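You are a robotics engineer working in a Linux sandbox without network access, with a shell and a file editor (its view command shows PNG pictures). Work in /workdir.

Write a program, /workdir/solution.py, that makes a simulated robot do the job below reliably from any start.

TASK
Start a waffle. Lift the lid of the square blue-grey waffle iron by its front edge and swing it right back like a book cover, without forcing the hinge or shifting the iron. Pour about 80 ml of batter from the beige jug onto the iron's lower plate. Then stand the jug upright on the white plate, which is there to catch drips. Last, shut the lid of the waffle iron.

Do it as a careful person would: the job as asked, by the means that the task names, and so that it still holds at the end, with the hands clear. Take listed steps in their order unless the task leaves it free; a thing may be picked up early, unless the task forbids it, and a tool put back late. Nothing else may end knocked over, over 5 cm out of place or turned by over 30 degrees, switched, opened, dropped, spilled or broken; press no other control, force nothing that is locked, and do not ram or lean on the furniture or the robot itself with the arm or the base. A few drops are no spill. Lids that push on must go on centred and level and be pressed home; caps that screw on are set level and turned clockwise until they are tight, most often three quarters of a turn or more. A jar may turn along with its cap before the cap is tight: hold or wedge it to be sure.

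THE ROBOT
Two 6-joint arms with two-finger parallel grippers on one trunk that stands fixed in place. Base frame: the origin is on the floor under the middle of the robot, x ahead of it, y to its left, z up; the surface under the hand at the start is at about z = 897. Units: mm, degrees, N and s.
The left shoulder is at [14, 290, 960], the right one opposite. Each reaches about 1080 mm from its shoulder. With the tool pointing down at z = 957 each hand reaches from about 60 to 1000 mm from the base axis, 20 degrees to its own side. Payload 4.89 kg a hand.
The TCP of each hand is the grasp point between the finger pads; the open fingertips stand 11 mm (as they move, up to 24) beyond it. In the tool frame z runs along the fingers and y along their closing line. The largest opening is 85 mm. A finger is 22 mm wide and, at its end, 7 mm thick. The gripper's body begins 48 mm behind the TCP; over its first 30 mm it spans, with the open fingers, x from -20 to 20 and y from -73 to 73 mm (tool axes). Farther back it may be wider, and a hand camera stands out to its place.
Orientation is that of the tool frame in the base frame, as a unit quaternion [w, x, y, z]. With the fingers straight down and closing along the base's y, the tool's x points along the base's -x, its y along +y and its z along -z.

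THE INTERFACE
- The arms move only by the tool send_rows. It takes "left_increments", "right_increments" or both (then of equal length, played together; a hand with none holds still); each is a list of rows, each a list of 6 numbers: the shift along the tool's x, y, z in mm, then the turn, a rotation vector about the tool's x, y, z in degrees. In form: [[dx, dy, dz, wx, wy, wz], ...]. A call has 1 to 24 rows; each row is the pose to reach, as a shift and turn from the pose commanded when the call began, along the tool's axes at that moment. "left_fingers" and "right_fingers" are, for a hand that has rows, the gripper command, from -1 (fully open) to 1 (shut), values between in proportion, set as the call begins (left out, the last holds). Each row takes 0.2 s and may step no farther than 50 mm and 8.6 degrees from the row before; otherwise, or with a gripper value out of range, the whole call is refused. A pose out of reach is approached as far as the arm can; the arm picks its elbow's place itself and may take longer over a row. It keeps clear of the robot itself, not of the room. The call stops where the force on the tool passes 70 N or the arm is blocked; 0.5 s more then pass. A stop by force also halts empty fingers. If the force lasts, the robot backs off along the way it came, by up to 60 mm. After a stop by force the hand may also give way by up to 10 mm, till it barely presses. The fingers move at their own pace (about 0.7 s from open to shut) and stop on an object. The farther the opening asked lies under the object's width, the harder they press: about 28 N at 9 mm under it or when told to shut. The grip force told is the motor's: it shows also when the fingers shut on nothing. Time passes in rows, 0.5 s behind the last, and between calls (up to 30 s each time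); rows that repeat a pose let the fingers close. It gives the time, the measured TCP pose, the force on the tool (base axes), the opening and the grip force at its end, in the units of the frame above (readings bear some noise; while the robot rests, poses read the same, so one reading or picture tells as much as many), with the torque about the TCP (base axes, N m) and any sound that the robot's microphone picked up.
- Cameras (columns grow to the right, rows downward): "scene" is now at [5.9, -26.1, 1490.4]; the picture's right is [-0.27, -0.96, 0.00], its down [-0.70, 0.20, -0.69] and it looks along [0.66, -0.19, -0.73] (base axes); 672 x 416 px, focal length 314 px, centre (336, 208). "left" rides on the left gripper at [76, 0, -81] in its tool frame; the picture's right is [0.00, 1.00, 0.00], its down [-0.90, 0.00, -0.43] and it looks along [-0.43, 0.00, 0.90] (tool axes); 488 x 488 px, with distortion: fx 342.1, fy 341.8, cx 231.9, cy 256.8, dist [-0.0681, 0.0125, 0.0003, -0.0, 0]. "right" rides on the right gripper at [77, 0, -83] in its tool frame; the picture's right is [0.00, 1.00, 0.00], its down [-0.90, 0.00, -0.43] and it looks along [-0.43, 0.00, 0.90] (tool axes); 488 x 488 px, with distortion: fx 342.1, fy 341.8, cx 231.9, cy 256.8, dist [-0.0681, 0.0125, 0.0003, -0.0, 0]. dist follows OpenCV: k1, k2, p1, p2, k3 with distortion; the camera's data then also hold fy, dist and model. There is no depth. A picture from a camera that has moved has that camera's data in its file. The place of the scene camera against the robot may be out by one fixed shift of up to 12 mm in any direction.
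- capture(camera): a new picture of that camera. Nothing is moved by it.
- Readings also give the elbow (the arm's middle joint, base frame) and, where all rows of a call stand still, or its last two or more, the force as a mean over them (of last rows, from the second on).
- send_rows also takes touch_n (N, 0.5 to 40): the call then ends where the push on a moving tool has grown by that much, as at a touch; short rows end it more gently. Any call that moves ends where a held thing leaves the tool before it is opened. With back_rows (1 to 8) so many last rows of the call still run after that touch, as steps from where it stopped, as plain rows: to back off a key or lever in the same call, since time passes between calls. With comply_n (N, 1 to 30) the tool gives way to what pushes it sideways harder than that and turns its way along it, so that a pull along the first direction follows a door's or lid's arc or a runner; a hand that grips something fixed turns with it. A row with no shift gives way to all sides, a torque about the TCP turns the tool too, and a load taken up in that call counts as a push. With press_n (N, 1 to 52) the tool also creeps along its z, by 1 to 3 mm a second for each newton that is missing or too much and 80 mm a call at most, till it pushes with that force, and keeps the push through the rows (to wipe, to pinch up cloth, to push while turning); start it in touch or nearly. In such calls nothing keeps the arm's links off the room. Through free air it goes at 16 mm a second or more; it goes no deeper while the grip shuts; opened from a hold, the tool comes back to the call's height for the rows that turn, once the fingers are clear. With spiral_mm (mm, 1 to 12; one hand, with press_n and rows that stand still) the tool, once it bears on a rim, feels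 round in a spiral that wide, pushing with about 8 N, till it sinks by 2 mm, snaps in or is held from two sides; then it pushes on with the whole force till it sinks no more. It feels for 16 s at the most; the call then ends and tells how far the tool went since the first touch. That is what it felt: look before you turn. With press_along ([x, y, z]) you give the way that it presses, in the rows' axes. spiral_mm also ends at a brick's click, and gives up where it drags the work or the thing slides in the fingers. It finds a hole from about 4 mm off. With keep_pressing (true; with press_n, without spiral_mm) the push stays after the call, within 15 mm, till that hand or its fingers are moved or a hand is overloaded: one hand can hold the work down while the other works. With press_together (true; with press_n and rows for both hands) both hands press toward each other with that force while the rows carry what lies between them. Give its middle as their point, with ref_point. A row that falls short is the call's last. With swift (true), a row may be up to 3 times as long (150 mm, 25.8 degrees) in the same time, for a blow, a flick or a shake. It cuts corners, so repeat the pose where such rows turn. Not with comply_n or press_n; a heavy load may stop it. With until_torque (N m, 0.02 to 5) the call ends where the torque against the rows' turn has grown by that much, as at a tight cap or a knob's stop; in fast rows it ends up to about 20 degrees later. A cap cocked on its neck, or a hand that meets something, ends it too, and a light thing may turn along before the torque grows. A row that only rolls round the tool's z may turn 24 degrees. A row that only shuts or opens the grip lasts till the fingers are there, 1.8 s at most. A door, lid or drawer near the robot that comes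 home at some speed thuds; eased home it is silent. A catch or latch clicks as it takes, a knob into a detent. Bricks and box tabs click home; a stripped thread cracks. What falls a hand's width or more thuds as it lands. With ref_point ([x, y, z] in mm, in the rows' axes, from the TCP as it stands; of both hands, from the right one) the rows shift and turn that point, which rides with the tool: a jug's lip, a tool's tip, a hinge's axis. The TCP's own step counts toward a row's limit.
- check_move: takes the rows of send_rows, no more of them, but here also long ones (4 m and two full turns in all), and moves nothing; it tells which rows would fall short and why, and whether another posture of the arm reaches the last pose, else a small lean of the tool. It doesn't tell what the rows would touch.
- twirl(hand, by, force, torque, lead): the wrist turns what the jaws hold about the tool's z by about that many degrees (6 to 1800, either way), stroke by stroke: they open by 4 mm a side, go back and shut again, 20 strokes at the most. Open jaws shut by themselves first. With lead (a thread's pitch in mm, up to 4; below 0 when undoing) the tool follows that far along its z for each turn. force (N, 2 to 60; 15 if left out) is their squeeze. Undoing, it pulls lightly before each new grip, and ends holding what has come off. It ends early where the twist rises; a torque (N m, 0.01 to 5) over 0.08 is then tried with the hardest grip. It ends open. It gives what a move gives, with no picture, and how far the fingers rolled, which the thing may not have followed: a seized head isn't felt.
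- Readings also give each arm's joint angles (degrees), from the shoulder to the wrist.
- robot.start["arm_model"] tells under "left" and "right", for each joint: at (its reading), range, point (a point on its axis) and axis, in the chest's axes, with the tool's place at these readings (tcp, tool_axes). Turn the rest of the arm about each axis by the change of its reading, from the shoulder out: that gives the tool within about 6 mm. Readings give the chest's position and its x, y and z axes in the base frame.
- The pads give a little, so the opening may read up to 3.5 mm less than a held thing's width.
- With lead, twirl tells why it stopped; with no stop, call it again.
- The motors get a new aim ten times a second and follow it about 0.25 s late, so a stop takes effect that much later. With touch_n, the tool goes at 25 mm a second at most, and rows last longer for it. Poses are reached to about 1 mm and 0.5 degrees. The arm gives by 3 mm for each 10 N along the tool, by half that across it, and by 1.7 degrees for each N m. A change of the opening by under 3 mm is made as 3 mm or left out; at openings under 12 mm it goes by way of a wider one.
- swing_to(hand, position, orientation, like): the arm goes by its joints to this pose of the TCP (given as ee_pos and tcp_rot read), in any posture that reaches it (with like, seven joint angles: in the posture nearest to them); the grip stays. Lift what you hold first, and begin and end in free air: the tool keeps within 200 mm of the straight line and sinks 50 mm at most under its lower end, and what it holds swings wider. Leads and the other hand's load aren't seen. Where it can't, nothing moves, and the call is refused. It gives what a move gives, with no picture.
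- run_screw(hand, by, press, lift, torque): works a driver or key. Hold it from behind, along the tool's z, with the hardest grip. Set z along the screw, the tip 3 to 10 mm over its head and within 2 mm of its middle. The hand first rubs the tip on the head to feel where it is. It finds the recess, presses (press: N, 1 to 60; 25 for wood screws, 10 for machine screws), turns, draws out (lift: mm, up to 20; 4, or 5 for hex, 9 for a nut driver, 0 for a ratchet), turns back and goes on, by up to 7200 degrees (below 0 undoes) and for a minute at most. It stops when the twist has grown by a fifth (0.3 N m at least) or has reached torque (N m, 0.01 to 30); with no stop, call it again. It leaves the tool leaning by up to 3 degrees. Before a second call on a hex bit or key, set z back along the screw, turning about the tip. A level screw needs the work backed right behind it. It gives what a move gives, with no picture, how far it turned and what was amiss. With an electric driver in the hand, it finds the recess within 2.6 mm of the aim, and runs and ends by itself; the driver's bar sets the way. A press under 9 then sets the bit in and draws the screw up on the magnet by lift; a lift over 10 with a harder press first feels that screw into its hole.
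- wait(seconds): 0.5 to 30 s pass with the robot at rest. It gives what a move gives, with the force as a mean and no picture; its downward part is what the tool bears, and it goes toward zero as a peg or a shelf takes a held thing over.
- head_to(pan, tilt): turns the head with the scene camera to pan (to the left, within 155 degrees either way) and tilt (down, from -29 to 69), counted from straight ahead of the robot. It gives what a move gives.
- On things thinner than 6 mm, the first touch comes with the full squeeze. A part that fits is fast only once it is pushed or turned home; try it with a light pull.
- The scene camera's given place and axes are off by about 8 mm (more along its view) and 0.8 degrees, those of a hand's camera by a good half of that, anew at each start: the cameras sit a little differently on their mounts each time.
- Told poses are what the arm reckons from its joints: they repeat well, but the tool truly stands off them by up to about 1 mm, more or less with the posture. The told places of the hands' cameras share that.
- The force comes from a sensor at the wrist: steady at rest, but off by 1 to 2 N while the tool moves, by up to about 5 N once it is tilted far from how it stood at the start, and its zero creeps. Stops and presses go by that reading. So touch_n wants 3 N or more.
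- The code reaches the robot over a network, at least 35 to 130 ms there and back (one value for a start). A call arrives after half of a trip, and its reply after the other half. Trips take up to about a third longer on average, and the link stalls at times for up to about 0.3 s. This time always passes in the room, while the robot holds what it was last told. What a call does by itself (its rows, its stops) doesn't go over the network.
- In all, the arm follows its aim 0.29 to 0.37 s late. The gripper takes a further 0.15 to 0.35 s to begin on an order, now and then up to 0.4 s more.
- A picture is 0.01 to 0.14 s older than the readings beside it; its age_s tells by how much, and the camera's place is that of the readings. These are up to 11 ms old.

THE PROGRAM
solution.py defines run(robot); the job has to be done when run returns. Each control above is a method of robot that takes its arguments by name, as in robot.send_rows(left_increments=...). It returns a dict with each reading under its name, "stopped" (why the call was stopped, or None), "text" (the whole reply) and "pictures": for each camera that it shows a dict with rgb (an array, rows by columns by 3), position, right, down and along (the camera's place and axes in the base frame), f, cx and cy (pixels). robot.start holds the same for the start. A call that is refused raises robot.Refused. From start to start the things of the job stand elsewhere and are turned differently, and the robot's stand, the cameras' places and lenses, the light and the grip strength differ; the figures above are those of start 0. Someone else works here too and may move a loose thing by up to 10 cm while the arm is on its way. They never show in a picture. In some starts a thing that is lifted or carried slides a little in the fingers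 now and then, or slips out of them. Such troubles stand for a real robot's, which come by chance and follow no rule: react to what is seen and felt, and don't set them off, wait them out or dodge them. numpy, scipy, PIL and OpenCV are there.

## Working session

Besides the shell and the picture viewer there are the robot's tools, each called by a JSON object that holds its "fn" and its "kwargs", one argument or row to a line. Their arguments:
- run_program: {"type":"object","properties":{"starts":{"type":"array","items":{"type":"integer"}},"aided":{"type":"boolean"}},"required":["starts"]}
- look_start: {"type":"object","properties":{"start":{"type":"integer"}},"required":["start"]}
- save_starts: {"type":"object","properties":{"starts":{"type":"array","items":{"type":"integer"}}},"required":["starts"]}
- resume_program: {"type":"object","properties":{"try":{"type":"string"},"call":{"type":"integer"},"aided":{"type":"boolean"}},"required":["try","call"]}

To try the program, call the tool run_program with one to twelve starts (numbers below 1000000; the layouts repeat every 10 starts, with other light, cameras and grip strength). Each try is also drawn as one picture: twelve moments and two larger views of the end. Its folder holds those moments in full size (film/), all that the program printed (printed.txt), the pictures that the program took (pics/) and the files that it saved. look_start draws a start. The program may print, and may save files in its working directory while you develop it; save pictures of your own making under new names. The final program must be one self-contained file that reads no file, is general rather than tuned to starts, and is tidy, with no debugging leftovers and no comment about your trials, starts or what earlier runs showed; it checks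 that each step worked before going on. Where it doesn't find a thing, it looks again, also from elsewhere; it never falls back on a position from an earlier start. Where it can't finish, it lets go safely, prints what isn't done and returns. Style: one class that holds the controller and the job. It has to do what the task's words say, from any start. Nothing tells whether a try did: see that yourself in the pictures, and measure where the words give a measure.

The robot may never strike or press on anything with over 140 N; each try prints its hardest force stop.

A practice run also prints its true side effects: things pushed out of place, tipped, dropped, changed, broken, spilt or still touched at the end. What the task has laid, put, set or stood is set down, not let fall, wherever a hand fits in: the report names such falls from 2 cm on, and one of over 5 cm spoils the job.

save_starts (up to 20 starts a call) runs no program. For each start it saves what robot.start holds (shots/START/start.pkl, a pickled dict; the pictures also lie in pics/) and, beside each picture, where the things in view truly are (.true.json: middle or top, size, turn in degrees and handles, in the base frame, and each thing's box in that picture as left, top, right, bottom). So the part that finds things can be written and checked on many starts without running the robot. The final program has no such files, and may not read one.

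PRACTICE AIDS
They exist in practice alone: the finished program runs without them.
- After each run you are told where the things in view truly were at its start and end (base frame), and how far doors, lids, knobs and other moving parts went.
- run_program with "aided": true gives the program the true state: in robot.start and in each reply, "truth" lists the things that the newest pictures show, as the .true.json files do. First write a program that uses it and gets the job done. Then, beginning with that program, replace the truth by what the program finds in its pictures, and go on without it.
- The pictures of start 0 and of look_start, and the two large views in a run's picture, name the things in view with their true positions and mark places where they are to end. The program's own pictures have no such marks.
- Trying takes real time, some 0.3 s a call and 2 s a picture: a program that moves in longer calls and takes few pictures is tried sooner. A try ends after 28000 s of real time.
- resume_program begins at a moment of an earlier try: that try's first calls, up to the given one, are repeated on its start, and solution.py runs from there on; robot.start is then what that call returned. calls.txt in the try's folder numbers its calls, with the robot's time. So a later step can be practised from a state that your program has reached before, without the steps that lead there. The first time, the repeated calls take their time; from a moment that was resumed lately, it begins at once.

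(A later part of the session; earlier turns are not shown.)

```bash
cd /workdir; ls dev runs; wc -l dev/p*.py; cat dev/build.sh
```

```text
dev:
b1.py
base.py
build.sh
dbg.py
e1.py
e2.py
e3.py
e4.py
e5.py
e6.py
fake.py
g1.py
g2.py
g3.py
g4.py
g5.py
k0.py
k1.py
k2.py
k3.py
m0.png
m12.png
m18.png
m6.png
mk.py
mont.py
p1_head.py
p1_old.py
p2_motion.py
p3_engine.py
p3_truth.py
p3_vision.py
p4_job.py
p4_old.py
p4_old2.py
p5_debug.py
pk.py
st.py
summ.py
t_hook.py
t_lid.py
t_lift.py
v.png
v1.png
vis
why.py
why2.py
why3.py

runs:
002_start0
003_start0
004_start0
005_start0
006_start0
007_start0
008_start2
008_start4
009_start4
010_start4
011_start1
011_start10
011_start3
011_start5
011_start6
011_start7
011_start8
011_start9
012_start9
013_start9
014_start9
015_start9
016_start0
016_start9
017_start0
018_start0
018_start1
018_start3
018_start7
019_start0
019_start3
   234 dev/p1_head.py
   124 dev/p1_old.py
   256 dev/p2_motion.py
   177 dev/p3_engine.py
    72 dev/p3_truth.py
   149 dev/p3_vision.py
   466 dev/p4_job.py
   325 dev/p4_old.py
   477 dev/p4_old2.py
    71 dev/p5_debug.py
    13 dev/pk.py
  2364 total
#!/bin/bash
cd /workdir; cat dev/p1_head.py dev/p2_motion.py dev/p3_engine.py dev/p3_vision.py dev/p4_job.py $(for f in "$@"; do echo dev/$f; done) > solution.py; python3 -m py_compile solution.py
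```

```bash
cd /workdir; cat dev/p1_head.py dev/p2_motion.py
```

```text
"""Start a waffle: open the iron, pour 80 ml of batter, stand the jug on the plate, shut the iron.

Poses are 4x4 matrices in the base frame (mm, degrees). Each thing has a frame at its foot: the
iron's under the middle of its pan with x towards the hinge, the jug's under its axis with x towards
the spout, the plate's under its middle. Things are found by fitting their outlines to the pictures.
"""
from itertools import product
from types import SimpleNamespace

import cv2
import numpy as np
from scipy import ndimage
from scipy.spatial.transform import Rotation

HANDS = ("left", "right")
X, Y, Z = np.eye(3)
COUNTER_Z = 897.0
PORTION_ML = 80.0

# The right arm; the left one is its mirror image.
SHOULDER = np.array([60.0, -420.0, 960.0])
UPPER_ARM, FOREARM, WRIST_SIDE, WRIST_LINK, TOOL_LENGTH = 425.0, 392.0, 134.0, 100.0, 242.0
TOOL_AT_ZERO = np.array([[-1.0, 0, 0], [0, 0, 1], [0, 1, 0]])
JOINT_RANGE = np.array([[-165, 165], [-90, 107], [14, 158], [-60, 235], [18, 162], [-168, 168]], float)
STEEP, LEVEL = 1, -1  # the wrist's two postures, named after the tool directions that they suit
MIRROR = np.diag([1.0, -1, 1, 1])
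CAMERA_IN_TOOL = np.array([76.5, 0, -82.0])
SIGHT_IN_TOOL = np.array([-0.233, 0, 0.972])  # a line of sight that passes clear of the fingers

# The things, each in its own frame.
LID_BAR, LID_HINGE = np.array([-134.7, 0, 82.7]), np.array([100.0, 0, 70])
LID_OPEN = 100.0
PAN_TOP, PAN_HALF = 64.0, 92.0
JUG_HEIGHT, JUG_RADIUS = 120.0, 52.0
JUG_FLOOR, JUG_BORE = 4.0, (43.8, 48.5)  # inner radius at the floor and at the rim
JUG_LIP = np.array([53.5, 0, 120])
JUG_TOE = np.array([46.0, 0, 0])  # the edge of the foot under the spout
JUG_BAR, JUG_BAR_SLOPE = np.array([-64.3, 0, 102.3]), 6.5  # the upper bar of the handle
JUG_BEND = np.array([-81.0, 0, 96])  # the bend at that bar's outer end
FLAT_GRIP = (8.0, 14.5)  # the openings at which that bar lies between the pads
JUG_SAG = (11.7, 13.2, 14.5), (-1.5, 2.5, 4.5)  # openings, and how far the jug then tilts beyond its aim
PLATE_FLOOR = 8.0
CARRY_HEIGHT = 130.0  # of the jug's foot: it clears the pan even if it hangs from its handle

# What hides edges from a camera: boxes (low corner, high corner, radius added round them).
BULK = {"iron": [((-97, -74, 0), (81, 74, 40), 25), ((-78, -78, 0), (78, 78, 63), 12)],
        "lid": [((-69, -74, 70), (69, 74, 97), 25), ((-82, -82, 64), (82, 82, 80), 8),
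                ((-135, -44, 73), (-135, 44, 93), 10)],
        "jug": [((0, 0, 0), (0, 0, 120), 51)],
        "handle": [((-86, 0, 94), (-50, 0, 112), 8)]}

# Spots on each thing and the range of their colour: L over the picture's median, a and b less the median.
COLOURS = {"iron": (list(product((-60, 0, 60), (-65, 0, 65), (97,))) + list(product((-122,), (-60, -30, 0, 30, 60), (16, 28))),
                    (0.33, -16, -28), (2.0, -4, -7)),
           "body": (list(product((-20, 0, 20), (-20, 0, 20), (15, 40))), (0.3, -7, -6), (2.0, 7, 18)),
           "plate": (list(product((-50, 0, 50), (-50, 0, 50), (10,))), (0.95, -11, -15), (3.0, 4, 5))}

# Space that the arms leave to the room and to the iron's neighbours: boxes in the iron's frame.
FAR = 3000.0
ROOM = {
    "counter": [((-349, -FAR, -FAR), (FAR, FAR, 0))],
    "wall": [((266, -FAR, 0), (FAR, FAR, FAR)), ((-54, -FAR, 600), (FAR, FAR, FAR))],
    "neighbours": [((-69, -FAR, 0), (FAR, -270, FAR)), ((-109, -FAR, 0), (FAR, -240, 25)),
                   ((-174, 190, 0), (FAR, FAR, 130)), ((-174, 560, 0), (FAR, FAR, 260)),
                   ((-324, 275, 0), (FAR, FAR, 60))],
}


# ---------------------------------------------------------------------- geometry

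def unit(v):
    v = np.asarray(v, float)
    return v / np.linalg.norm(v, axis=-1, keepdims=True)


def turn(axis, degrees):
    """Rotation matrix, or a stack of them for several angles."""
    return Rotation.from_rotvec(np.radians(np.asarray(degrees, float))[..., None] * axis).as_matrix()


def pose(position=(0, 0, 0), rotation=np.eye(3)):
    position = np.asarray(position, float)
    T = np.zeros(np.broadcast_shapes(position.shape[:-1], rotation.shape[:-2]) + (4, 4))
    T[..., :3, :3], T[..., :3, 3], T[..., 3, 3] = rotation, position, 1
    return T


def apply(T, points):
    return np.asarray(points, float) @ np.swapaxes(T[..., :3, :3], -1, -2) + T[..., None, :3, 3]


def swung(centre, axis, degrees):
    """The motion that turns about an axis through a given point."""
    return pose(centre, turn(axis, degrees)) @ pose(-np.asarray(centre, float))


def on_counter(x, y, yaw=0.0, height=0.0):
    return pose((x, y, COUNTER_Z + height), turn(Z, yaw))


def heading(vector):
    return np.degrees(np.arctan2(vector[1], vector[0]))


def lean(T):
    """The angle between a frame's z and the vertical."""
    return np.degrees(np.arccos(np.clip(T[2, 2], -1, 1)))


def pointing(azimuth, pitch):
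    """Tool orientation: fingers towards the azimuth, pitched down, closing level, camera underneath."""
    return turn(Z, azimuth) @ turn(Y, pitch + 90)


def gap(a, b):
    """Distance and angle between two poses."""
    angle = Rotation.from_matrix(a[:3, :3].T @ b[:3, :3]).magnitude()
    return np.linalg.norm(a[:3, 3] - b[:3, 3]), np.degrees(angle)


def straight(a, b, mm, degrees=4.0):
    """Poses from a to b along a straight line, in steps no longer than those given."""
    distance, angle = gap(a, b)
    s = np.linspace(0, 1, int(np.ceil(max(distance / mm, angle / degrees, 1))) + 1)[:, None]
    spin = Rotation.from_matrix(a[:3, :3].T @ b[:3, :3]).as_rotvec()
    return pose(a[:3, 3] + s * (b[:3, 3] - a[:3, 3]), a[:3, :3] @ Rotation.from_rotvec(s * spin).as_matrix())


def eased(count):
    """Shares of a way, up to 1, with a soft start and end."""
    return (1 - np.cos(np.linspace(0, np.pi, count + 1)[1:])) / 2


def circle(radius, z, angles):
    a = np.radians(angles)
    return np.stack(np.broadcast_arrays(radius * np.cos(a), radius * np.sin(a), z), -1)


def beyond(box, points):
    """How far points lie outside a box (frame, low corner, high corner, added radius): sideways, and up or down."""
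    frame, low, high, rounding = box
    local = (points - frame[:3, 3]) @ frame[:3, :3]
    excess = np.maximum(low - local, local - high)
    return np.linalg.norm(np.maximum(excess[..., :2], 0), axis=-1) - rounding, excess[..., 2]


# ---------------------------------------------------------------------- outlines

def edge(points, radius=0.0, facing=(0, 0, 0), also=(0, 0, 0), shade=0):
    """Rows (place, direction, facing, also, radius, shade) for both sides of an edge, sharp or rounded.

    A side counts where it looks both of the ways given. Shade is 1 or -1 if it is brighter or darker beyond."""
    along = unit(np.gradient(points, axis=0, edge_order=2))
    rest = [np.broadcast_to(v, points.shape) for v in (facing, also)]
    rest += [np.broadcast_to(v, len(points)) for v in (radius, shade)]
    return np.vstack([np.column_stack([points, way * along] + rest) for way in (1, -1)])


def line(start, end, count, radius=0.0, **sides):
    return edge(np.linspace(start, end, count), radius, **sides)


def ring(radius, z, count, facing=1, **sides):
    outward = circle(1.0, 0.0, np.linspace(0, 360, count, endpoint=False))
    return edge(radius * outward + z * Z, facing=facing * outward, **sides)


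def rectangle(front, back, half, corner, z, fillet, **sides):
    """The edge round a level rectangle with round corners, itself rounded by a fillet."""
    centres = [(x, y * (half - corner), z)
               for x, y in ((back - corner, 1), (front + corner, 1), (front + corner, -1), (back - corner, -1))]
    rows = []
    for k, centre in enumerate(centres):
        outward, side = circle(1.0, 0.0, 90 * k + np.array([15, 45, 75])), circle(1.0, 0.0, 90 * k + 90)
        rows.append(edge(centre + (corner - fillet) * outward, fillet, outward, **sides))
        run_along = np.linspace(centre, centres[(k + 1) % 4], 14)
        rows.append(edge(run_along + (corner - fillet) * side, fillet, side, **sides))
    return np.vstack(rows)


def tube(corners, radius, counts, **sides):
    """The edges of a round handle that runs through corners, with bends at them."""
    corners = np.array(corners, float)
    bend = 14.5 * unit(np.diff(corners, axis=0))
    starts, ends = np.vstack([corners[0], corners[1:-1] + bend[1:]]), np.vstack([corners[1:-1] - bend[:-1], corners[-1]])
    s = np.array([0.2, 0.4, 0.6, 0.8])[:, None]
    runs = [np.linspace(a, b, count) for a, b, count in zip(starts, ends, counts)]
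    runs += [(1 - s) ** 2 * a + 2 * s * (1 - s) * c + s ** 2 * b for a, c, b in zip(ends, corners[1:], starts[1:])]
    return np.vstack([edge(points, radius, **sides) for points in runs])


OUTLINES = {name: np.vstack(edges) for name, edges in {
    "finger": [line((11, 1.6, -24), (11, 1.6, 5), 14, facing=-Y, shade=-1),
               line((11, 6.73, -24), (11, 6.73, -4), 10, facing=Y, shade=-1),
               line((11, 2, -26.23), (11, 5.2, -26.23), 6, facing=-Z, shade=-1),
               line((5.78, 1, 6.09), (5.78, 5, 6.09), 6, 5.22, facing=Z),
               line((6, 0.2, 11.31), (-5, 0.2, 11.31), 7, facing=Z, shade=1),
               line((-11, 0.2, 3), (-11, 0.2, -23), 14, facing=-X, shade=1)],
    "iron": [rectangle(-121.5, 103, 99.1, 24.6, 32.9, 6.4, also=Z), rectangle(-121.7, 103, 99.3, 24.6, 5.7, 0, also=-Z),
             rectangle(-89.8, 89.6, 89.9, 13, 58.9, 4.2, also=Z, shade=1),
             rectangle(-89.8, 89.6, 89.9, 13, 39.8, 0, also=-Z, shade=1)],
    "lid": [rectangle(-93.2, 94.2, 99.1, 24.9, 88.7, 8.8, also=Z), rectangle(-93.2, 94.2, 99.1, 24.9, 75.2, 3.8, also=-Z),
            rectangle(-91.5, 89.9, 89.9, 2, 66.6, 0, shade=1),
            tube([(-101, 50.3, 82.7), LID_BAR + 50.3 * Y, LID_BAR - 50.3 * Y, (-101, -50.3, 82.7)], 7.6, (6, 20, 6), shade=1)],
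    "jug": [ring(51.9, 120, 40), ring(48.7, 120, 40, facing=-1, shade=-1), ring(45.9, 1, 30, also=-Z),
            line((0, 0, 8), (0, 0, 112), 14, np.linspace(47.4, 51.3, 14))],
    "handle": [tube([(-54, 0, 29.6), (-84.1, 0, 35.6), (-87.8, 0, 98), (-55, 0, 103.8)], 5.7, (7, 14, 8)),
               line((52, 12.9, 121.5), (62.1, 2.6, 121.5), 5, facing=X), line((52, -12.9, 121.5), (62.1, -2.6, 121.5), 5, facing=X)],
    "batter": [ring(1.0, 0, 90, shade=1)],
    "plate": [ring(93.9, 20.4, 48, shade=-1), ring(97.2, 21, 48, shade=1), ring(100.2, 21.1, 48, shade=-1)],
}.items()}


def run(robot):
    WaffleJob(robot).run()


class WaffleJob:
    """The controller and the job.

    A step that cannot be done raises RuntimeError; a jug that shifts in the fingers raises InterruptedError."""

    def __init__(self, robot):
        self.robot = robot
        self.state = robot.start
        self.aim = {hand: self.tool(hand) for hand in HANDS}
        self.mount = {camera: np.eye(4) for camera in HANDS + ("scene",)}  # true against told place
        self.at = {}  # the frames of the things that have been found
        self.room = None  # the iron's frame as first seen
        self.lid_angle = 0.0
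        self.holder = None  # the hand that has the jug
        self.grip = None  # that hand's pose in the jug's frame
        self.full = None  # the ml in the jug before the pouring

    # ------------------------------------------------------------------ arm model

    def joints(self, hand, T, wrist_sign=None):
        """Joint angles for a stack of tool poses; NaN where the pose is out of reach.

        wrist_sign picks one of the wrist's two postures, by default the present one."""
        sign = wrist_sign or self.wrist_sign(hand)
        if hand == "left":
            T = MIRROR @ T @ MIRROR
        wrist = T[:, :3, 3] - TOOL_LENGTH * T[:, :3, 2] - SHOULDER
        radius = np.maximum(np.hypot(wrist[:, 0], wrist[:, 1]), WRIST_SIDE)
        q1 = np.arctan2(wrist[:, 1], wrist[:, 0]) - np.arcsin(WRIST_SIDE / radius)
        M = turn(Z, -np.degrees(q1)) @ T[:, :3, :3] @ TOOL_AT_ZERO.T
        q5 = sign * np.arccos(np.clip(M[:, 1, 1], -1, 1))
        q6 = np.arctan2(-sign * M[:, 1, 0], sign * M[:, 1, 2])
        link = np.arctan2(-sign * M[:, 0, 1], -sign * M[:, 2, 1])
        out = np.sqrt(radius ** 2 - WRIST_SIDE ** 2) - WRIST_LINK * np.cos(link)
        up = wrist[:, 2] + WRIST_LINK * np.sin(link)
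        cosine = (out ** 2 + up ** 2 - UPPER_ARM ** 2 - FOREARM ** 2) / (2 * UPPER_ARM * FOREARM)
        q3 = np.arccos(np.where(np.abs(cosine) <= 1, cosine, np.nan))
        q2 = np.arctan2(out, up) - np.arctan2(FOREARM * np.sin(q3), UPPER_ARM + FOREARM * np.cos(q3))
        return np.degrees(np.stack([q1, q2, q3, q2 + q3 - link, q5, q6], 1))

    @staticmethod
    def forward(hand, q):
        """Tool poses, and the centres and radii of spheres that cover the arm, for a stack of joint angles."""
        link_frame = turn(Y, q[:, 1] + q[:, 2] - q[:, 3])
        link = link_frame @ X
        elbow = turn(Y, q[:, 1]) @ (UPPER_ARM * Z)
        wrist = elbow + turn(Y, q[:, 1] + q[:, 2]) @ (FOREARM * Z)
        balls = [(s * elbow + 138 * Y, 58) for s in np.linspace(0, 1, 7)] + [(elbow + 70 * Y, 62), (elbow, 60)]
        balls += [(elbow + s * (wrist - elbow) + 7 * Y, 45) for s in np.linspace(0.15, 0.85, 6)]
        balls += [(wrist - 12 * Y, 47), (wrist + 60 * Y, 45)]
        balls += [(wrist + WRIST_SIDE * Y + s * link, 47) for s in (-15, 45)]
        base = pose(SHOULDER, turn(Z, q[:, 0]))
        centres = apply(base, np.stack([centre for centre, _ in balls], 1))
        rotation = link_frame @ turn(X, -q[:, 4]) @ turn(Y, q[:, 5]) @ TOOL_AT_ZERO
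        T = base @ pose(wrist + WRIST_SIDE * Y + WRIST_LINK * link, rotation) @ pose(TOOL_LENGTH * Z)
        if hand == "left":
            T, centres = MIRROR @ T @ MIRROR, centres * (1, -1, 1)
        return T, centres, np.array([radius for _, radius in balls], float)

    def wrist_sign(self, hand):
        return 1 if self.state[hand + "_joint angles"][5] > 0 else -1

    def bodies(self, hand, T, width, wrist_sign=None):
        """Spheres (centres, radii) for the arm, the gripper's body and the fingers along a path."""
        _, arm, arm_radii = self.forward(hand, self.joints(hand, T, wrist_sign))
        body = np.array([(0, 0, z, 45) for z in (-100, -145, -190, -230, -262)]
                        + [(80, 0, -92, 32), (45, 0, -110, 28), (0, 0, -70, 28)], float)
        fingers = np.array([(0, side * (width / 2 * share + y), z, radius) for side in (1, -1)
                            for share, y, z, radius in ((1, 4, 10, 13), (1, 9, -15, 15), (0.5, 32, -45, 22),
                                                        (0.3, 35, -72, 22))])
        return {"arm": (arm, arm_radii), "hand": (apply(T, body[:, :3]), body[:, 3]),
                "fingers": (apply(T, fingers[:, :3]), fingers[:, 3])}

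    @staticmethod
    def jug_spheres(jug):
        points = np.vstack([circle(r, z, np.arange(0, 360, 30)) for r, z in ((45, 4), (47, 60), (48, 116))]
                           + [[(62, 0, 116), (-89, 0, 40), (-89, 0, 100)]])
        return apply(jug, points), np.full(len(points), 5.0)

    # ------------------------------------------------------------------ clearance

    def solids(self):
        """What stands about: name -> list of (frame, low corner, high corner, corner radius)."""
        solids = {}
        if self.room is None:
            return {"counter": [(on_counter(0, 0), (300, -FAR, -FAR), (FAR, FAR, 150), 0),
                                (on_counter(0, 0), (620, -FAR, -FAR), (FAR, FAR, FAR), 0)]}
        for name, boxes in ROOM.items():
            solids[name] = [(self.room, low, high, 0) for low, high in boxes]
        iron = self.at["iron"]
        lid = iron @ swung(LID_HINGE, Y, self.lid_angle)
        solids["iron"] = [(iron, (-132, -100, 0), (110, 100, 40), 0),
                          (iron, (-PAN_HALF, -PAN_HALF, 0), (110, PAN_HALF, PAN_TOP), 0)]
        solids["lid"] = [(lid, (-96, -99, 64), (106, 99, 98), 0), (lid, (-143, -58, 75), (-96, 58, 91), 0)]
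        if "plate" in self.at:
            solids["plate"] = [(self.at["plate"], (0, 0, 0), (0, 0, 21), 103)]
        if "jug" in self.at and self.holder is None:
            solids["jug"] = [(self.at["jug"], (0, 0, 0), (0, 0, JUG_HEIGHT), JUG_RADIUS),
                             (self.at["jug"], (-89, 0, 24), (60, 0, 110), 6)]
        return solids

    @staticmethod
    def solid_distance(solid, centres, radii):
        return (np.hypot(*np.maximum(beyond(solid, centres), 0)) - radii).min()

    @staticmethod
    def sphere_distance(a, b):
        return (np.linalg.norm(a[0][:, :, None] - b[0][:, None], axis=-1) - a[1][:, None] - b[1]).min()

    def clearance(self, hand, path, width=45.0, touching=(), grip=None, other=None, wrist_sign=None):
        """The least free space in mm along a path of tool poses; -inf if the arm cannot follow it.

        touching names the solids that the fingers, or the jug held with grip, are meant to reach.
        other is the pose of the other hand, if not its present one."""
        path = np.reshape(path, (-1, 4, 4))
        q = self.joints(hand, path, wrist_sign)
        q[:, 4] = np.abs(q[:, 4])
        if not np.all((q > JOINT_RANGE[:, 0]) & (q < JOINT_RANGE[:, 1])) or np.any(np.abs(np.diff(q[:, 5])) > 170):
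            return -np.inf
        parts = self.bodies(hand, path, width, wrist_sign)
        if grip is not None:
            parts["jug"] = self.jug_spheres(path @ np.linalg.inv(grip))
        far_hand = self.other(hand)
        far_pose = (self.aim[far_hand] if other is None else other)[None]
        far_parts = list(self.bodies(far_hand, far_pose, 85).values())
        if self.holder == far_hand:
            far_parts.append(self.jug_spheres(far_pose @ np.linalg.inv(self.grip)))
        own_arm = parts["arm"][0][:, :-4], parts["arm"][1][:-4]
        trunk = (np.eye(4), (-200, -110, 0), (110, 110, 1700), 0)
        free = []
        for part, spheres in parts.items():
            for name, solids in self.solids().items():
                if name == "jug" and grip is not None or part in ("fingers", "jug") and name in touching:
                    continue
                if part == "hand" and name in touching and name in ("jug", "lid"):
                    continue
                allowance = -15 if part == "arm" else 10 if part == "jug" else 0
                free += [self.solid_distance(solid, *spheres) + allowance for solid in solids]
            free += [self.sphere_distance(spheres, far) - 20 for far in far_parts]
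            free.append(self.solid_distance(trunk, *spheres))
            if part != "arm":
                free.append(self.sphere_distance(spheres, own_arm) + 15)
        return min(free)

    # ------------------------------------------------------------------ motion

    @staticmethod
    def other(hand):
        return HANDS[hand == "left"]

    def tool(self, hand):
        w, x, y, z = self.state[hand + "_tcp_rot"]
        return pose(self.state[hand + "_ee_pos"], Rotation.from_quat([x, y, z, w]).as_matrix())

    def width(self, hand):
        return self.state[hand + "_grip_width"]

    def follow(self, hand, path, width=None, bound=False, **options):
        """Run through tool poses, one per row. Returns why the motion was stopped, or None.

        A hand that is bound to the lid goes on from its last aim rather than from its measured pose."""
        for first in range(0, len(path), 24):
            part = np.asarray(path[first:first + 24])
            origin = self.aim[hand] if bound or first else self.tool(hand)
            steps = np.linalg.inv(origin) @ part
            rows = np.hstack([steps[:, :3, 3], np.degrees(Rotation.from_matrix(steps[:, :3, :3]).as_rotvec())])
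            call = {hand + "_increments": rows.round(3).tolist()}
            if width is not None:
                call[hand + "_fingers"] = float(np.clip(1 - width / 42.5, -1, 1))
            self.state = self.robot.send_rows(**call, **options)
            if self.state["stopped"]:
                self.aim[hand] = self.tool(hand)
                return self.state["stopped"]
            self.aim[hand] = part[-1]
        return None

    def drive(self, hand, path, **options):
        """Follow a path on which nothing is to be met."""
        stop = self.follow(hand, path, **options)
        distance, angle = gap(self.tool(hand), path[-1])
        if stop or distance > 12 or angle > 4:
            raise RuntimeError(f"the {hand} arm did not get through: {stop or 'it fell short'}")

    def set_fingers(self, hand, width):
        self.follow(hand, [self.aim[hand]] * 3, width=width, bound=True)

    def pause(self, seconds):
        self.state = self.robot.wait(seconds=seconds)

    def joint_route(self, hand, poses):
        """Tool poses along straight lines in joint space through the given poses."""
        corners = self.joints(hand, np.array(poses))
        if np.isnan(corners).any():
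            return None
        q = np.vstack([np.linspace(a, b, int(np.abs(b - a).max()) + 2) for a, b in zip(corners, corners[1:])])
        T = self.forward(hand, q)[0]
        shift = np.linalg.norm(np.diff(T[:, :3, 3], axis=0), axis=1)
        spin = Rotation.from_matrix(np.swapaxes(T[:-1, :3, :3], 1, 2) @ T[1:, :3, :3]).magnitude()
        rows = np.r_[0, np.cumsum(np.maximum(shift / 36, np.degrees(spin) / 7))]
        marks = np.linspace(0, rows[-1], int(np.ceil(rows[-1])) + 1)
        return self.forward(hand, np.stack([np.interp(marks, rows, column) for column in q.T], 1))[0]

    def travel(self, hand, goal, width=None):
        """Take an empty hand through free air, by a detour if that leaves more room."""
        start = self.tool(hand)
        if max(gap(start, goal)) < 1:
            return self.set_fingers(hand, width) if width is not None else None
        span = max(self.width(hand), width or 0)
        enough = min(35, self.clearance(hand, start, span) - 3, self.clearance(hand, goal, span) - 3)
        offsets = [None, (0, 0, 70), (-40, 0, 150), (-110, 0, 60), (-60, 0, 240)]
        park = self.park_pose(hand)
        hubs = [None, pose(-np.sign(park[1, 3]) * 470 * Y + (70, 0, 60)) @ park, park]
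        best, most = None, -np.inf
        for hub, leave, arrive in sorted(product(range(3), range(5), range(5)), key=lambda d: 2 * d[0] + d[1] + d[2]):
            poses = [start] + ([pose(offsets[leave]) @ start] if leave else []) + ([hubs[hub]] if hub else [])
            poses += ([pose(offsets[arrive]) @ goal] if arrive else []) + [goal]
            path = self.joint_route(hand, poses)
            free = -np.inf if path is None else self.clearance(hand, path[1:], span)
            if free > most:
                best, most = path, free
            if most >= max(enough, 3):
                break
        if most < min(enough, 0) or best is None:
            raise RuntimeError(f"no free way for the {hand} arm")
        self.drive(hand, list(best[1:]) + [goal], width=width)

    def park_pose(self, hand, wrist_sign=None):
        side = 1 if hand == "left" else -1
        if (wrist_sign or self.wrist_sign(hand)) == STEEP:
            return pose((320, side * 620, 1270), pointing(0, 90))
        return pose((545, side * 540, 1300), pointing(side * 5, 0) @ turn(Z, 180))

    def set_wrist(self, hand, wrist_sign):
        """Change the wrist's posture, in the free air of the parking place."""
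        if self.wrist_sign(hand) == wrist_sign:
            return
        self.park(hand)
        goal = self.park_pose(hand, wrist_sign)
        like = np.insert(self.joints(hand, goal[None], wrist_sign)[0], 2, 0)
        x, y, z, w = Rotation.from_matrix(goal[:3, :3]).as_quat()
        self.state = self.robot.swing_to(hand=hand, position=goal[:3, 3].tolist(), orientation=[w, x, y, z],
                                         like=like.tolist())
        self.aim[hand] = self.tool(hand)
        if self.wrist_sign(hand) != wrist_sign:
            raise RuntimeError(f"the {hand} wrist did not turn over")

    def park(self, hand):
        self.travel(hand, self.park_pose(hand))

    def viewpoint(self, hands, target, distances, pitches, azimuths, other=None):
        """The best (clearance, hand, tool pose) from which a hand camera sees a point, preferring early options."""
        best = (-np.inf, -np.inf, None, None)
        for hand, distance, pitch, azimuth in product(hands, distances, pitches, azimuths):
            rotation = pointing(azimuth, pitch)
            T = pose(target - rotation @ (CAMERA_IN_TOOL + distance * SIGHT_IN_TOOL), rotation)
            beside = other if self.holder else self.park_pose(self.other(hand))
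            free = self.clearance(hand, T, 85, other=beside)
            merit = (min(free, 30) - 0.02 * abs(azimuth - azimuths[0]) - 0.3 * abs(pitch - pitches[0])
                     - 0.1 * abs(distance - distances[0]))
            if merit > best[0]:
                best = (merit, free, hand, T)
        return best[1:]

    def go_and_look(self, hands, target, distances, pitches, azimuths):
        """Point the camera of a free hand at a target. Returns the hand, or None if there is no room for it."""
        hands = [hand for hand in hands if hand != self.holder]
        free, hand, T = self.viewpoint(hands, target, distances, pitches, azimuths)
        if free < 5:
            return None
        if not self.holder:
            self.park(self.other(hand))
        self.travel(hand, T, width=85)
        return hand
```

```bash
cd /workdir; cat dev/p3_engine.py dev/p3_vision.py
```

```text
    # ------------------------------------------------------------------ fitting outlines to pictures

    def look(self, camera):
        """Take a picture. Returns it with its gradients, its camera's data and the parts of the robot in the way."""
        picture = self.robot.capture(camera=camera)["pictures"][camera]
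        axes = Rotation.from_matrix(np.column_stack([picture["right"], picture["down"], picture["along"]]))
        lab = cv2.cvtColor(np.asarray(picture["rgb"], np.float32) / 255, cv2.COLOR_RGB2Lab)
        soft = cv2.GaussianBlur(lab * np.float32((1, 1.5, 1.5)), (0, 0), 0.8)
        gx, gy = (cv2.Sobel(soft, cv2.CV_32F, dx, 1 - dx, scale=1 / 8) for dx in (1, 0))
        energy = (gx * gx + gy * gy).sum(2, keepdims=True) + 1.5 ** 2
        spheres = [spheres for hand in HANDS
                   for part, spheres in self.bodies(hand, self.tool(hand)[None], self.width(hand)).items()
                   if hand != camera or part == "fingers"]
        return SimpleNamespace(
            lab=lab, slope=(gx, gy), grain=np.stack([(gx * gx - gy * gy).sum(2), 2 * (gx * gy).sum(2)], -1) / energy,
            frame=pose(picture["position"], axes.as_matrix()) @ self.mount[camera],
            focal=np.array([picture["f"], picture.get("fy", picture["f"])]),
            centre=np.array([picture["cx"], picture["cy"]]), lens=np.asarray(picture.get("dist", np.zeros(5)), float),
            spheres=(np.vstack([centres[0] for centres, _ in spheres]), np.hstack([radii for _, radii in spheres])))

    @staticmethod
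    def project(view, points):
        local = (points - view.frame[:3, 3]) @ view.frame[:3, :3]
        depth = np.maximum(local[..., 2], 1e-3)
        x, y = np.clip(local[..., 0] / depth, -2, 2), np.clip(local[..., 1] / depth, -2, 2)
        k1, k2, p1, p2, k3 = view.lens
        r2 = x * x + y * y
        gain = 1 + r2 * (k1 + r2 * (k2 + r2 * k3)) + 2 * p1 * y + 2 * p2 * x
        return np.stack([x * gain + p2 * r2, y * gain + p1 * r2], -1) * view.focal + view.centre

    @staticmethod
    def sample(image, pixels):
        return cv2.remap(image, *np.moveaxis(pixels.astype(np.float32), -1, 0), cv2.INTER_LINEAR)

    @staticmethod
    def parts(thing, T, extra=0.0):
        """(outline, frames) for the parts of a thing; extra is the opening, the lid's angle or the batter's level."""
        extra = np.asarray(extra, float)
        if thing == "fingers":
            return [("finger", T @ side @ pose(extra[..., None] / 2 * Y)) for side in (np.eye(4), MIRROR)]
        if thing == "iron":
            return [("iron", T), ("lid", T @ swung(LID_HINGE, Y, extra))]
        if thing == "jug":
            return [("jug", T), ("handle", T)]
        if thing == "body":
            return [("jug", T)]
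        if thing == "batter":
            radius = np.interp(extra, (JUG_FLOOR, JUG_HEIGHT), JUG_BORE)[..., None, None]
            return [("batter", pose(T[..., :3, 3] + extra[..., None] * T[..., :3, 2], radius * np.eye(3)))]
        return [(thing, T)]

    def contour(self, view, parts, thin=1):
        """For each edge point of the parts: its place, pixel, outward direction, shade and whether it shows."""
        columns = []
        for name, T in parts:
            rows, turned = OUTLINES[name][::thin], np.swapaxes(T[..., :3, :3], -1, -2)
            centre, along, radius = apply(T, rows[:, :3]), unit(rows[:, 3:6] @ turned), rows[:, 12:13]
            sight = centre - view.frame[:3, 3]
            sight -= (sight * along).sum(-1, keepdims=True) * along
            distance = np.linalg.norm(sight, axis=-1, keepdims=True) + 1e-9
            share = np.minimum(radius / distance, 1)
            normal = (np.sqrt(1 - share ** 2) * np.cross(along, sight) - share * sight) / distance
            points = centre + radius * normal
            pixels = self.project(view, points)
            step = self.project(view, points + along) - pixels + 1e-9
            shows = (share < 0.9) & np.all((pixels > 4) & (pixels < np.array(view.lab.shape[1::-1]) - 5), -1, keepdims=True)
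            for way in (rows[:, 6:9], rows[:, 9:12]):
                shows &= (normal * (way @ turned)).sum(-1, keepdims=True) >= 0
            columns.append((points, pixels, unit(step[..., ::-1] * (1, -1)), np.broadcast_to(rows[:, 13:], shows.shape), shows))
        points, pixels, normals, shades, shows = (np.concatenate(column, -2) for column in zip(*columns))
        return points, pixels, normals, shades[..., 0], shows[..., 0]

    def hidden(self, view, points, thing, parts):
        """Which points of a thing lie behind its own parts, another thing or the robot."""
        if thing in ("fingers", "batter"):
            return np.zeros(len(points), bool)
        way = view.frame[:3, 3] - points
        centres, radii = view.spheres
        share = np.clip(((centres[:, None] - points) * way).sum(-1) / (way * way).sum(-1), 0, 1)
        blocked = (np.linalg.norm(points + share[..., None] * way - centres[:, None], axis=-1) < radii[:, None]).any(0)
        ray = points[:, None] + np.linspace(0.1, 1, 60)[:, None] ** 2 * way[:, None]
        standing = {name: T for other in self.at for name, T in self.parts(other, self.frame(other), self.lid_angle)}
        for name, T in {**standing, **dict(parts)}.items():
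            for box in BULK.get(name, ()):
                blocked |= (np.maximum(*beyond((T, *box), ray)) < -4).any(1)
        return blocked

    def agreement(self, view, parts_at, candidates, blur):
        """For each candidate, how well the picture's edges run along the outline."""
        field = cv2.GaussianBlur(view.grain, (0, 0), blur)
        thin = sum(len(OUTLINES[name]) for name, _ in parts_at(candidates[0])) // 150 + 1
        scores = []
        for batch in np.array_split(candidates, len(candidates) // 500 + 1):
            _, pixels, normals, _, shows = self.contour(view, parts_at(batch), thin)
            nx, ny, grain = normals[..., 0], normals[..., 1], self.sample(field, pixels)
            along = grain[..., 0] * (nx * nx - ny * ny) + grain[..., 1] * 2 * nx * ny
            scores.append((shows * along).sum(1) / (shows.sum(1) + 10))
        return np.concatenate(scores)

    def likeness(self, view, thing, frames):
        """For each frame, the share of the thing's spots that have its colour."""
        spots, low, high = COLOURS[thing]
        median = np.median(view.lab.reshape(-1, 3), 0)
        colours = (self.sample(view.lab, self.project(view, apply(frames, spots))) - median * (0, 1, 1)) / (median[0], 1, 1)
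        return np.all((colours > low) & (colours < high), -1).mean(-1)

    def nearest_edges(self, view, pixels, normals, shades, reach):
        """The offset in pixels from each outline point to the likeliest edge across it, and a weight for it."""
        steps = np.arange(-2 * reach, 2 * reach + 0.1, 0.25)
        slope = 0
        for shift in (-1, 0, 1):
            at = (pixels + shift * normals[:, ::-1] * (1, -1))[:, None] + steps[:, None] * normals[:, None]
            slope = slope + sum(self.sample(g, at) * normals[:, k, None, None] for k, g in enumerate(view.slope)) / 3
        strength = np.linalg.norm(slope, axis=-1) * (shades[:, None] * slope[..., 0] >= 0)
        strength = ndimage.gaussian_filter1d(strength, 1.5, axis=1)
        left, middle, right = strength[:, :-2], strength[:, 1:-1], strength[:, 2:]
        merit = ((middle > left) & (middle >= right)) * middle / (middle + 4) * np.exp(-0.5 * (steps[1:-1] / reach) ** 2)
        best = np.arange(len(pixels)), merit.argmax(1)
        left, middle, right = left[best], middle[best], right[best]
        offset = steps[1:-1][best[1]] + 0.125 * (left - right) / np.minimum(left - 2 * middle + right, -1e-9)
        return offset, (merit[best] > 0) * middle ** 2 / (middle ** 2 + 1.5 ** 2)

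    def refine(self, view, thing, parts_at, values, spread):
        """Move an outline onto the edges near it. Returns the share of it that they support, and the values."""
        for reach in (4, 3, 2, 1.5, 1, 1):
            nudged = values + np.vstack([0 * spread, np.diag(spread) / 100])
            points, pixels, normals, shades, shows = self.contour(view, parts_at(nudged))
            use = np.flatnonzero(shows[0])
            use = use[~self.hidden(view, points[0, use], thing, parts_at(values))]
            if len(use) < 10:
                return 0.0, values
            offset, weight = self.nearest_edges(view, pixels[0, use], normals[0, use], shades[0, use], reach)
            effect = 100 * ((pixels[1:, use] - pixels[0, use]) * normals[0, use]).sum(-1)
            step = np.zeros(len(values))
            for _ in range(4):
                weighted = effect * weight / (1 + (2 * (offset - step @ effect) / reach) ** 2) ** 2
                step = np.linalg.solve(weighted @ effect.T + np.eye(len(values)),
                                       weighted @ offset - values / np.maximum(spread, 1e-6) * (spread > 0))
            values = values + step * spread
        return (weight * (np.abs(offset - step @ effect) < 1)).sum() / (len(use) + 10), values

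    def fit(self, view, thing, guess, extra=0.0, pivot=(0, 0, 0), blur=2.5, tries=3, by_colour=False, **freedom):
        """Find a thing near a guessed frame. Returns (support from 0 to 1, frame, extra).

        Each of x, y, z, rx, ry, rz (along and about the guess's axes) and more (added to extra) that may
        change is given as (the range searched either way, the step), or as its likely size alone."""
        def placed(v):
            shifted = pose(v[..., :3] + pivot, turn(Z, v[..., 5]) @ turn(Y, v[..., 4]) @ turn(X, v[..., 3]))
            return guess @ shifted @ pose(-np.asarray(pivot, float)), extra + v[..., 6]

        def parts_at(v):
            return self.parts(thing, *placed(v))

        spread, step = np.array([np.broadcast_to(freedom.get(name, 0), 2)
                                 for name in ("x", "y", "z", "rx", "ry", "rz", "more")], float).T
        axes = [np.arange(-(s // d), s // d + 1) * d if s > d else [0.0] for s, d in zip(spread, step)]
        candidates = np.stack(np.meshgrid(*axes), -1).reshape(-1, 7)
        scores = self.agreement(view, parts_at, candidates, blur)
        if by_colour:
            scores *= self.likeness(view, thing, placed(candidates)[0]) ** 2
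        results = []
        for _ in range(min(tries, len(candidates))):
            start = candidates[scores.argmax()]
            support, values = self.refine(view, thing, parts_at, start, spread)
            if by_colour:
                support *= min(1, 0.2 + self.likeness(view, thing, placed(values[None])[0])[0])
            results.append((support, values))
            scores[np.all(np.abs(candidates - start) <= 2.5 * step, axis=1)] = -np.inf
        support, values = max(results, key=lambda result: result[0])
        return (support, *placed(values))

    def frame(self, thing):
        """Where a thing is now."""
        if thing == "jug" and self.holder:
            return self.tool(self.holder) @ np.linalg.inv(self.grip)
        return self.at[thing]

    # ------------------------------------------------------------------ finding the things

    def calibrate(self, hand):
        """Correct the place of a hand's camera by where it sees the open fingers."""
        for roll in (0, 40, -40):
            self.travel(hand, self.park_pose(hand) @ pose(rotation=turn(Z, roll)), width=85)
            view, tool = self.look(hand), self.tool(hand)
            support, seen, _ = self.fit(view, "fingers", tool, self.width(hand), pivot=CAMERA_IN_TOOL,
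                                        x=(18, 2), y=(14, 1.6), z=(22, 2.5), rx=0.3, ry=0.3, rz=0.3)
            if support > 0.55:
                self.mount[hand] = np.linalg.inv(view.frame) @ tool @ np.linalg.inv(seen) @ view.frame
                return
        raise RuntimeError(f"the {hand} camera does not make out its fingers")

    def overviews(self):
        """Yield pictures of the counter: by the head from several angles, then by each free hand."""
        free_hands = [hand for hand in HANDS if hand != self.holder]
        for hand in free_hands:
            self.park(hand)
        for pan, tilt in ((0, 45), (-25, 50), (25, 40)):
            self.state = self.robot.head_to(pan=pan, tilt=tilt)
            yield self.look("scene")
        for hand, side in product(free_hands, (0, -250, 250)):
            if self.go_and_look([hand], on_counter(600, side)[:3, 3], (480, 400), (60, 75), (0, 30, -30)):
                yield self.look(hand)

    def spot(self, view, thing):
        """Search all the counter in a picture for a thing's rough place."""
        support, T, _ = self.fit(view, "body" if thing == "jug" else thing, on_counter(640, 0), self.lid_angle,
                                 blur=1.5, tries=6, by_colour=True, x=(250, 7), y=(550, 7))
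        found = support > (0.42 if thing == "jug" else 0.25)
        if found:
            self.at[thing] = T
        return found

    def survey(self):
        for hand in HANDS:
            self.calibrate(hand)
        for view in self.overviews():
            missing = [thing for thing in ("iron", "jug", "plate") if thing not in self.at and not self.spot(view, thing)]
            if not missing:
                break
        else:
            raise RuntimeError("not found: the " + ", the ".join(missing))
        self.room = self.at["iron"]
        self.locate("iron")
        self.room = self.at["iron"]

    def locate(self, thing):
        """Fix a thing's place from close by. If it is not near its last place, look for it everywhere."""
        inspect = {"iron": self.inspect_iron, "jug": self.inspect_jug, "plate": self.inspect_plate}[thing]
        if inspect(0) or inspect(40):
            return
        for view in self.overviews():
            if self.spot(view, thing) and (inspect(0) or inspect(-40)):
                return
        raise RuntimeError(f"the {thing} was not found")

    def inspect_iron(self, azimuth):
        """Measure the iron's place and its lid's angle from above its front."""
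        iron, shut = self.at["iron"], self.lid_angle < 20
        target, distance, pitches = ((-45, 0, 90), 330, (70, 60)) if shut else ((0, 0, 130), 420, (50, 60))
        hand = self.go_and_look(HANDS, apply(iron, [target])[0], (distance,), pitches, azimuth + np.array([0, 20, -20]))
        if not hand:
            return False
        view = self.look(hand)
        guesses = (self.fit(view, "iron", iron, self.lid_angle, x=(130, 5), y=(130, 5), rz=(16, 4)),
                   self.fit(view, "iron", iron, 50, x=(15, 5), y=(15, 5), more=(52, 1.5)))
        support, iron, angle = max((self.fit(view, "iron", T, angle, blur=1.5, tries=5, x=(14, 2), y=(14, 2), z=0.5,
                                             rz=(4.5, 1.5), more=1) for _, T, angle in guesses), key=lambda fit: fit[0])
        self.note("inspect iron", support, iron, angle)
        if support > 0.4:
            self.at["iron"], self.lid_angle = iron, float(angle)
        return support > 0.4

    def confirm_lid(self, hand):
        """Measure the lid again from just before its handle. False if it is not where it was taken to be."""
        freedom = dict(x=3, y=(10, 2), z=(3, 1.5), more=(8, 0.5))
        if self.lid_angle < 20:
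            freedom = dict(x=(10, 2), y=(10, 2), z=1, rz=1, more=(4, 1))
        support, iron, angle = self.fit(self.look(hand), "iron", self.at["iron"], self.lid_angle, **freedom)
        self.note("confirm iron", support, iron, angle)
        if support > 0.38:
            self.at["iron"], self.lid_angle = iron, float(angle)
        return support > 0.38

    def inspect_jug(self, azimuth):
        """Measure the standing jug's place and turn from straight above."""
        jug = self.at["jug"]
        hand = self.go_and_look(HANDS, jug[:3, 3] + JUG_HEIGHT * Z, (230, 200), (103.5, 90),
                                azimuth + np.array([0, 30, -30, 60, -60]))
        if not hand:
            return False
        view = self.look(hand)
        _, jug, _ = self.fit(view, "body", jug, x=(130, 4), y=(130, 4))
        on_handle, jug, _ = self.fit(view, "handle", jug, blur=1.5, tries=5, rz=(180, 1.5))
        support, jug, _ = self.fit(view, "jug", jug, x=1, y=1, rz=1)
        self.note("inspect jug", support, jug, on_handle)
        found = support > 0.38 and on_handle > 0.15
        if found:
            self.at["jug"] = jug
        return found

    def confirm_jug(self, hand):
        """Measure the jug again from just before its handle. False if it is not where it was taken to be."""
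        support, jug, _ = self.fit(self.look(hand), "jug", self.at["jug"], tries=5, x=(10, 2), y=1, z=1, rz=(14, 2))
        self.note("confirm jug", support, jug, 0)
        found = support > 0.38 + 0.014 * np.linalg.norm(apply(jug, [JUG_BAR]) - apply(self.at["jug"], [JUG_BAR]))
        if found:
            self.at["jug"] = jug
        return found

    def inspect_plate(self, azimuth):
        """Measure the plate's place with a free hand's camera."""
        hand = self.go_and_look(HANDS, self.at["plate"][:3, 3] + 20 * Z, (380, 330), (103.5, 85, 65),
                                azimuth + np.array([0, 30, -30, 60, -60, 90, -90]))
        if not hand:
            return False
        view = self.look(hand)
        if self.holder:
            self.see_grip(view)
        _, plate, _ = self.fit(view, "plate", self.at["plate"], x=(130, 4), y=(130, 4))
        support, plate, _ = self.fit(view, "plate", plate, blur=1, tries=5, x=(6, 1), y=(6, 1), z=1)
        self.note("inspect plate", support, plate, 0)
        if support > 0.4:
            self.at["plate"] = on_counter(*plate[:2, 3])
        return support > 0.4

    def see_grip(self, view):
        """Learn from a picture from above how the jug sits in the fingers now. False if it is not made out."""
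        support, jug, _ = self.fit(view, "body", self.frame("jug"), tries=5, x=(10, 2), y=(36, 2), z=(4, 2))
        _, jug, _ = self.fit(view, "handle", jug, blur=1.5, tries=9, rz=(20, 1))
        self.note("see grip", support, jug, 0)
        if support > 0.4:
            self.grip = np.linalg.inv(jug) @ self.tool(self.holder)
        return support > 0.4

    def read_level(self, watcher):
        """The batter's level above the foot of the held jug, seen from straight above; None if it is not made out."""
        self.pause(1.5)
        view = self.look(watcher)
        self.check_width()
        if not self.see_grip(view):
            return None
        support, jug, level = self.fit(view, "batter", self.frame("jug"), 55, pivot=JUG_HEIGHT * Z, blur=1.5, tries=5,
                                       more=(50, 2), rx=(6, 1), ry=(6, 1))
        self.note("level", support, jug, level)
        return float(level) if support > 0.35 else None
```

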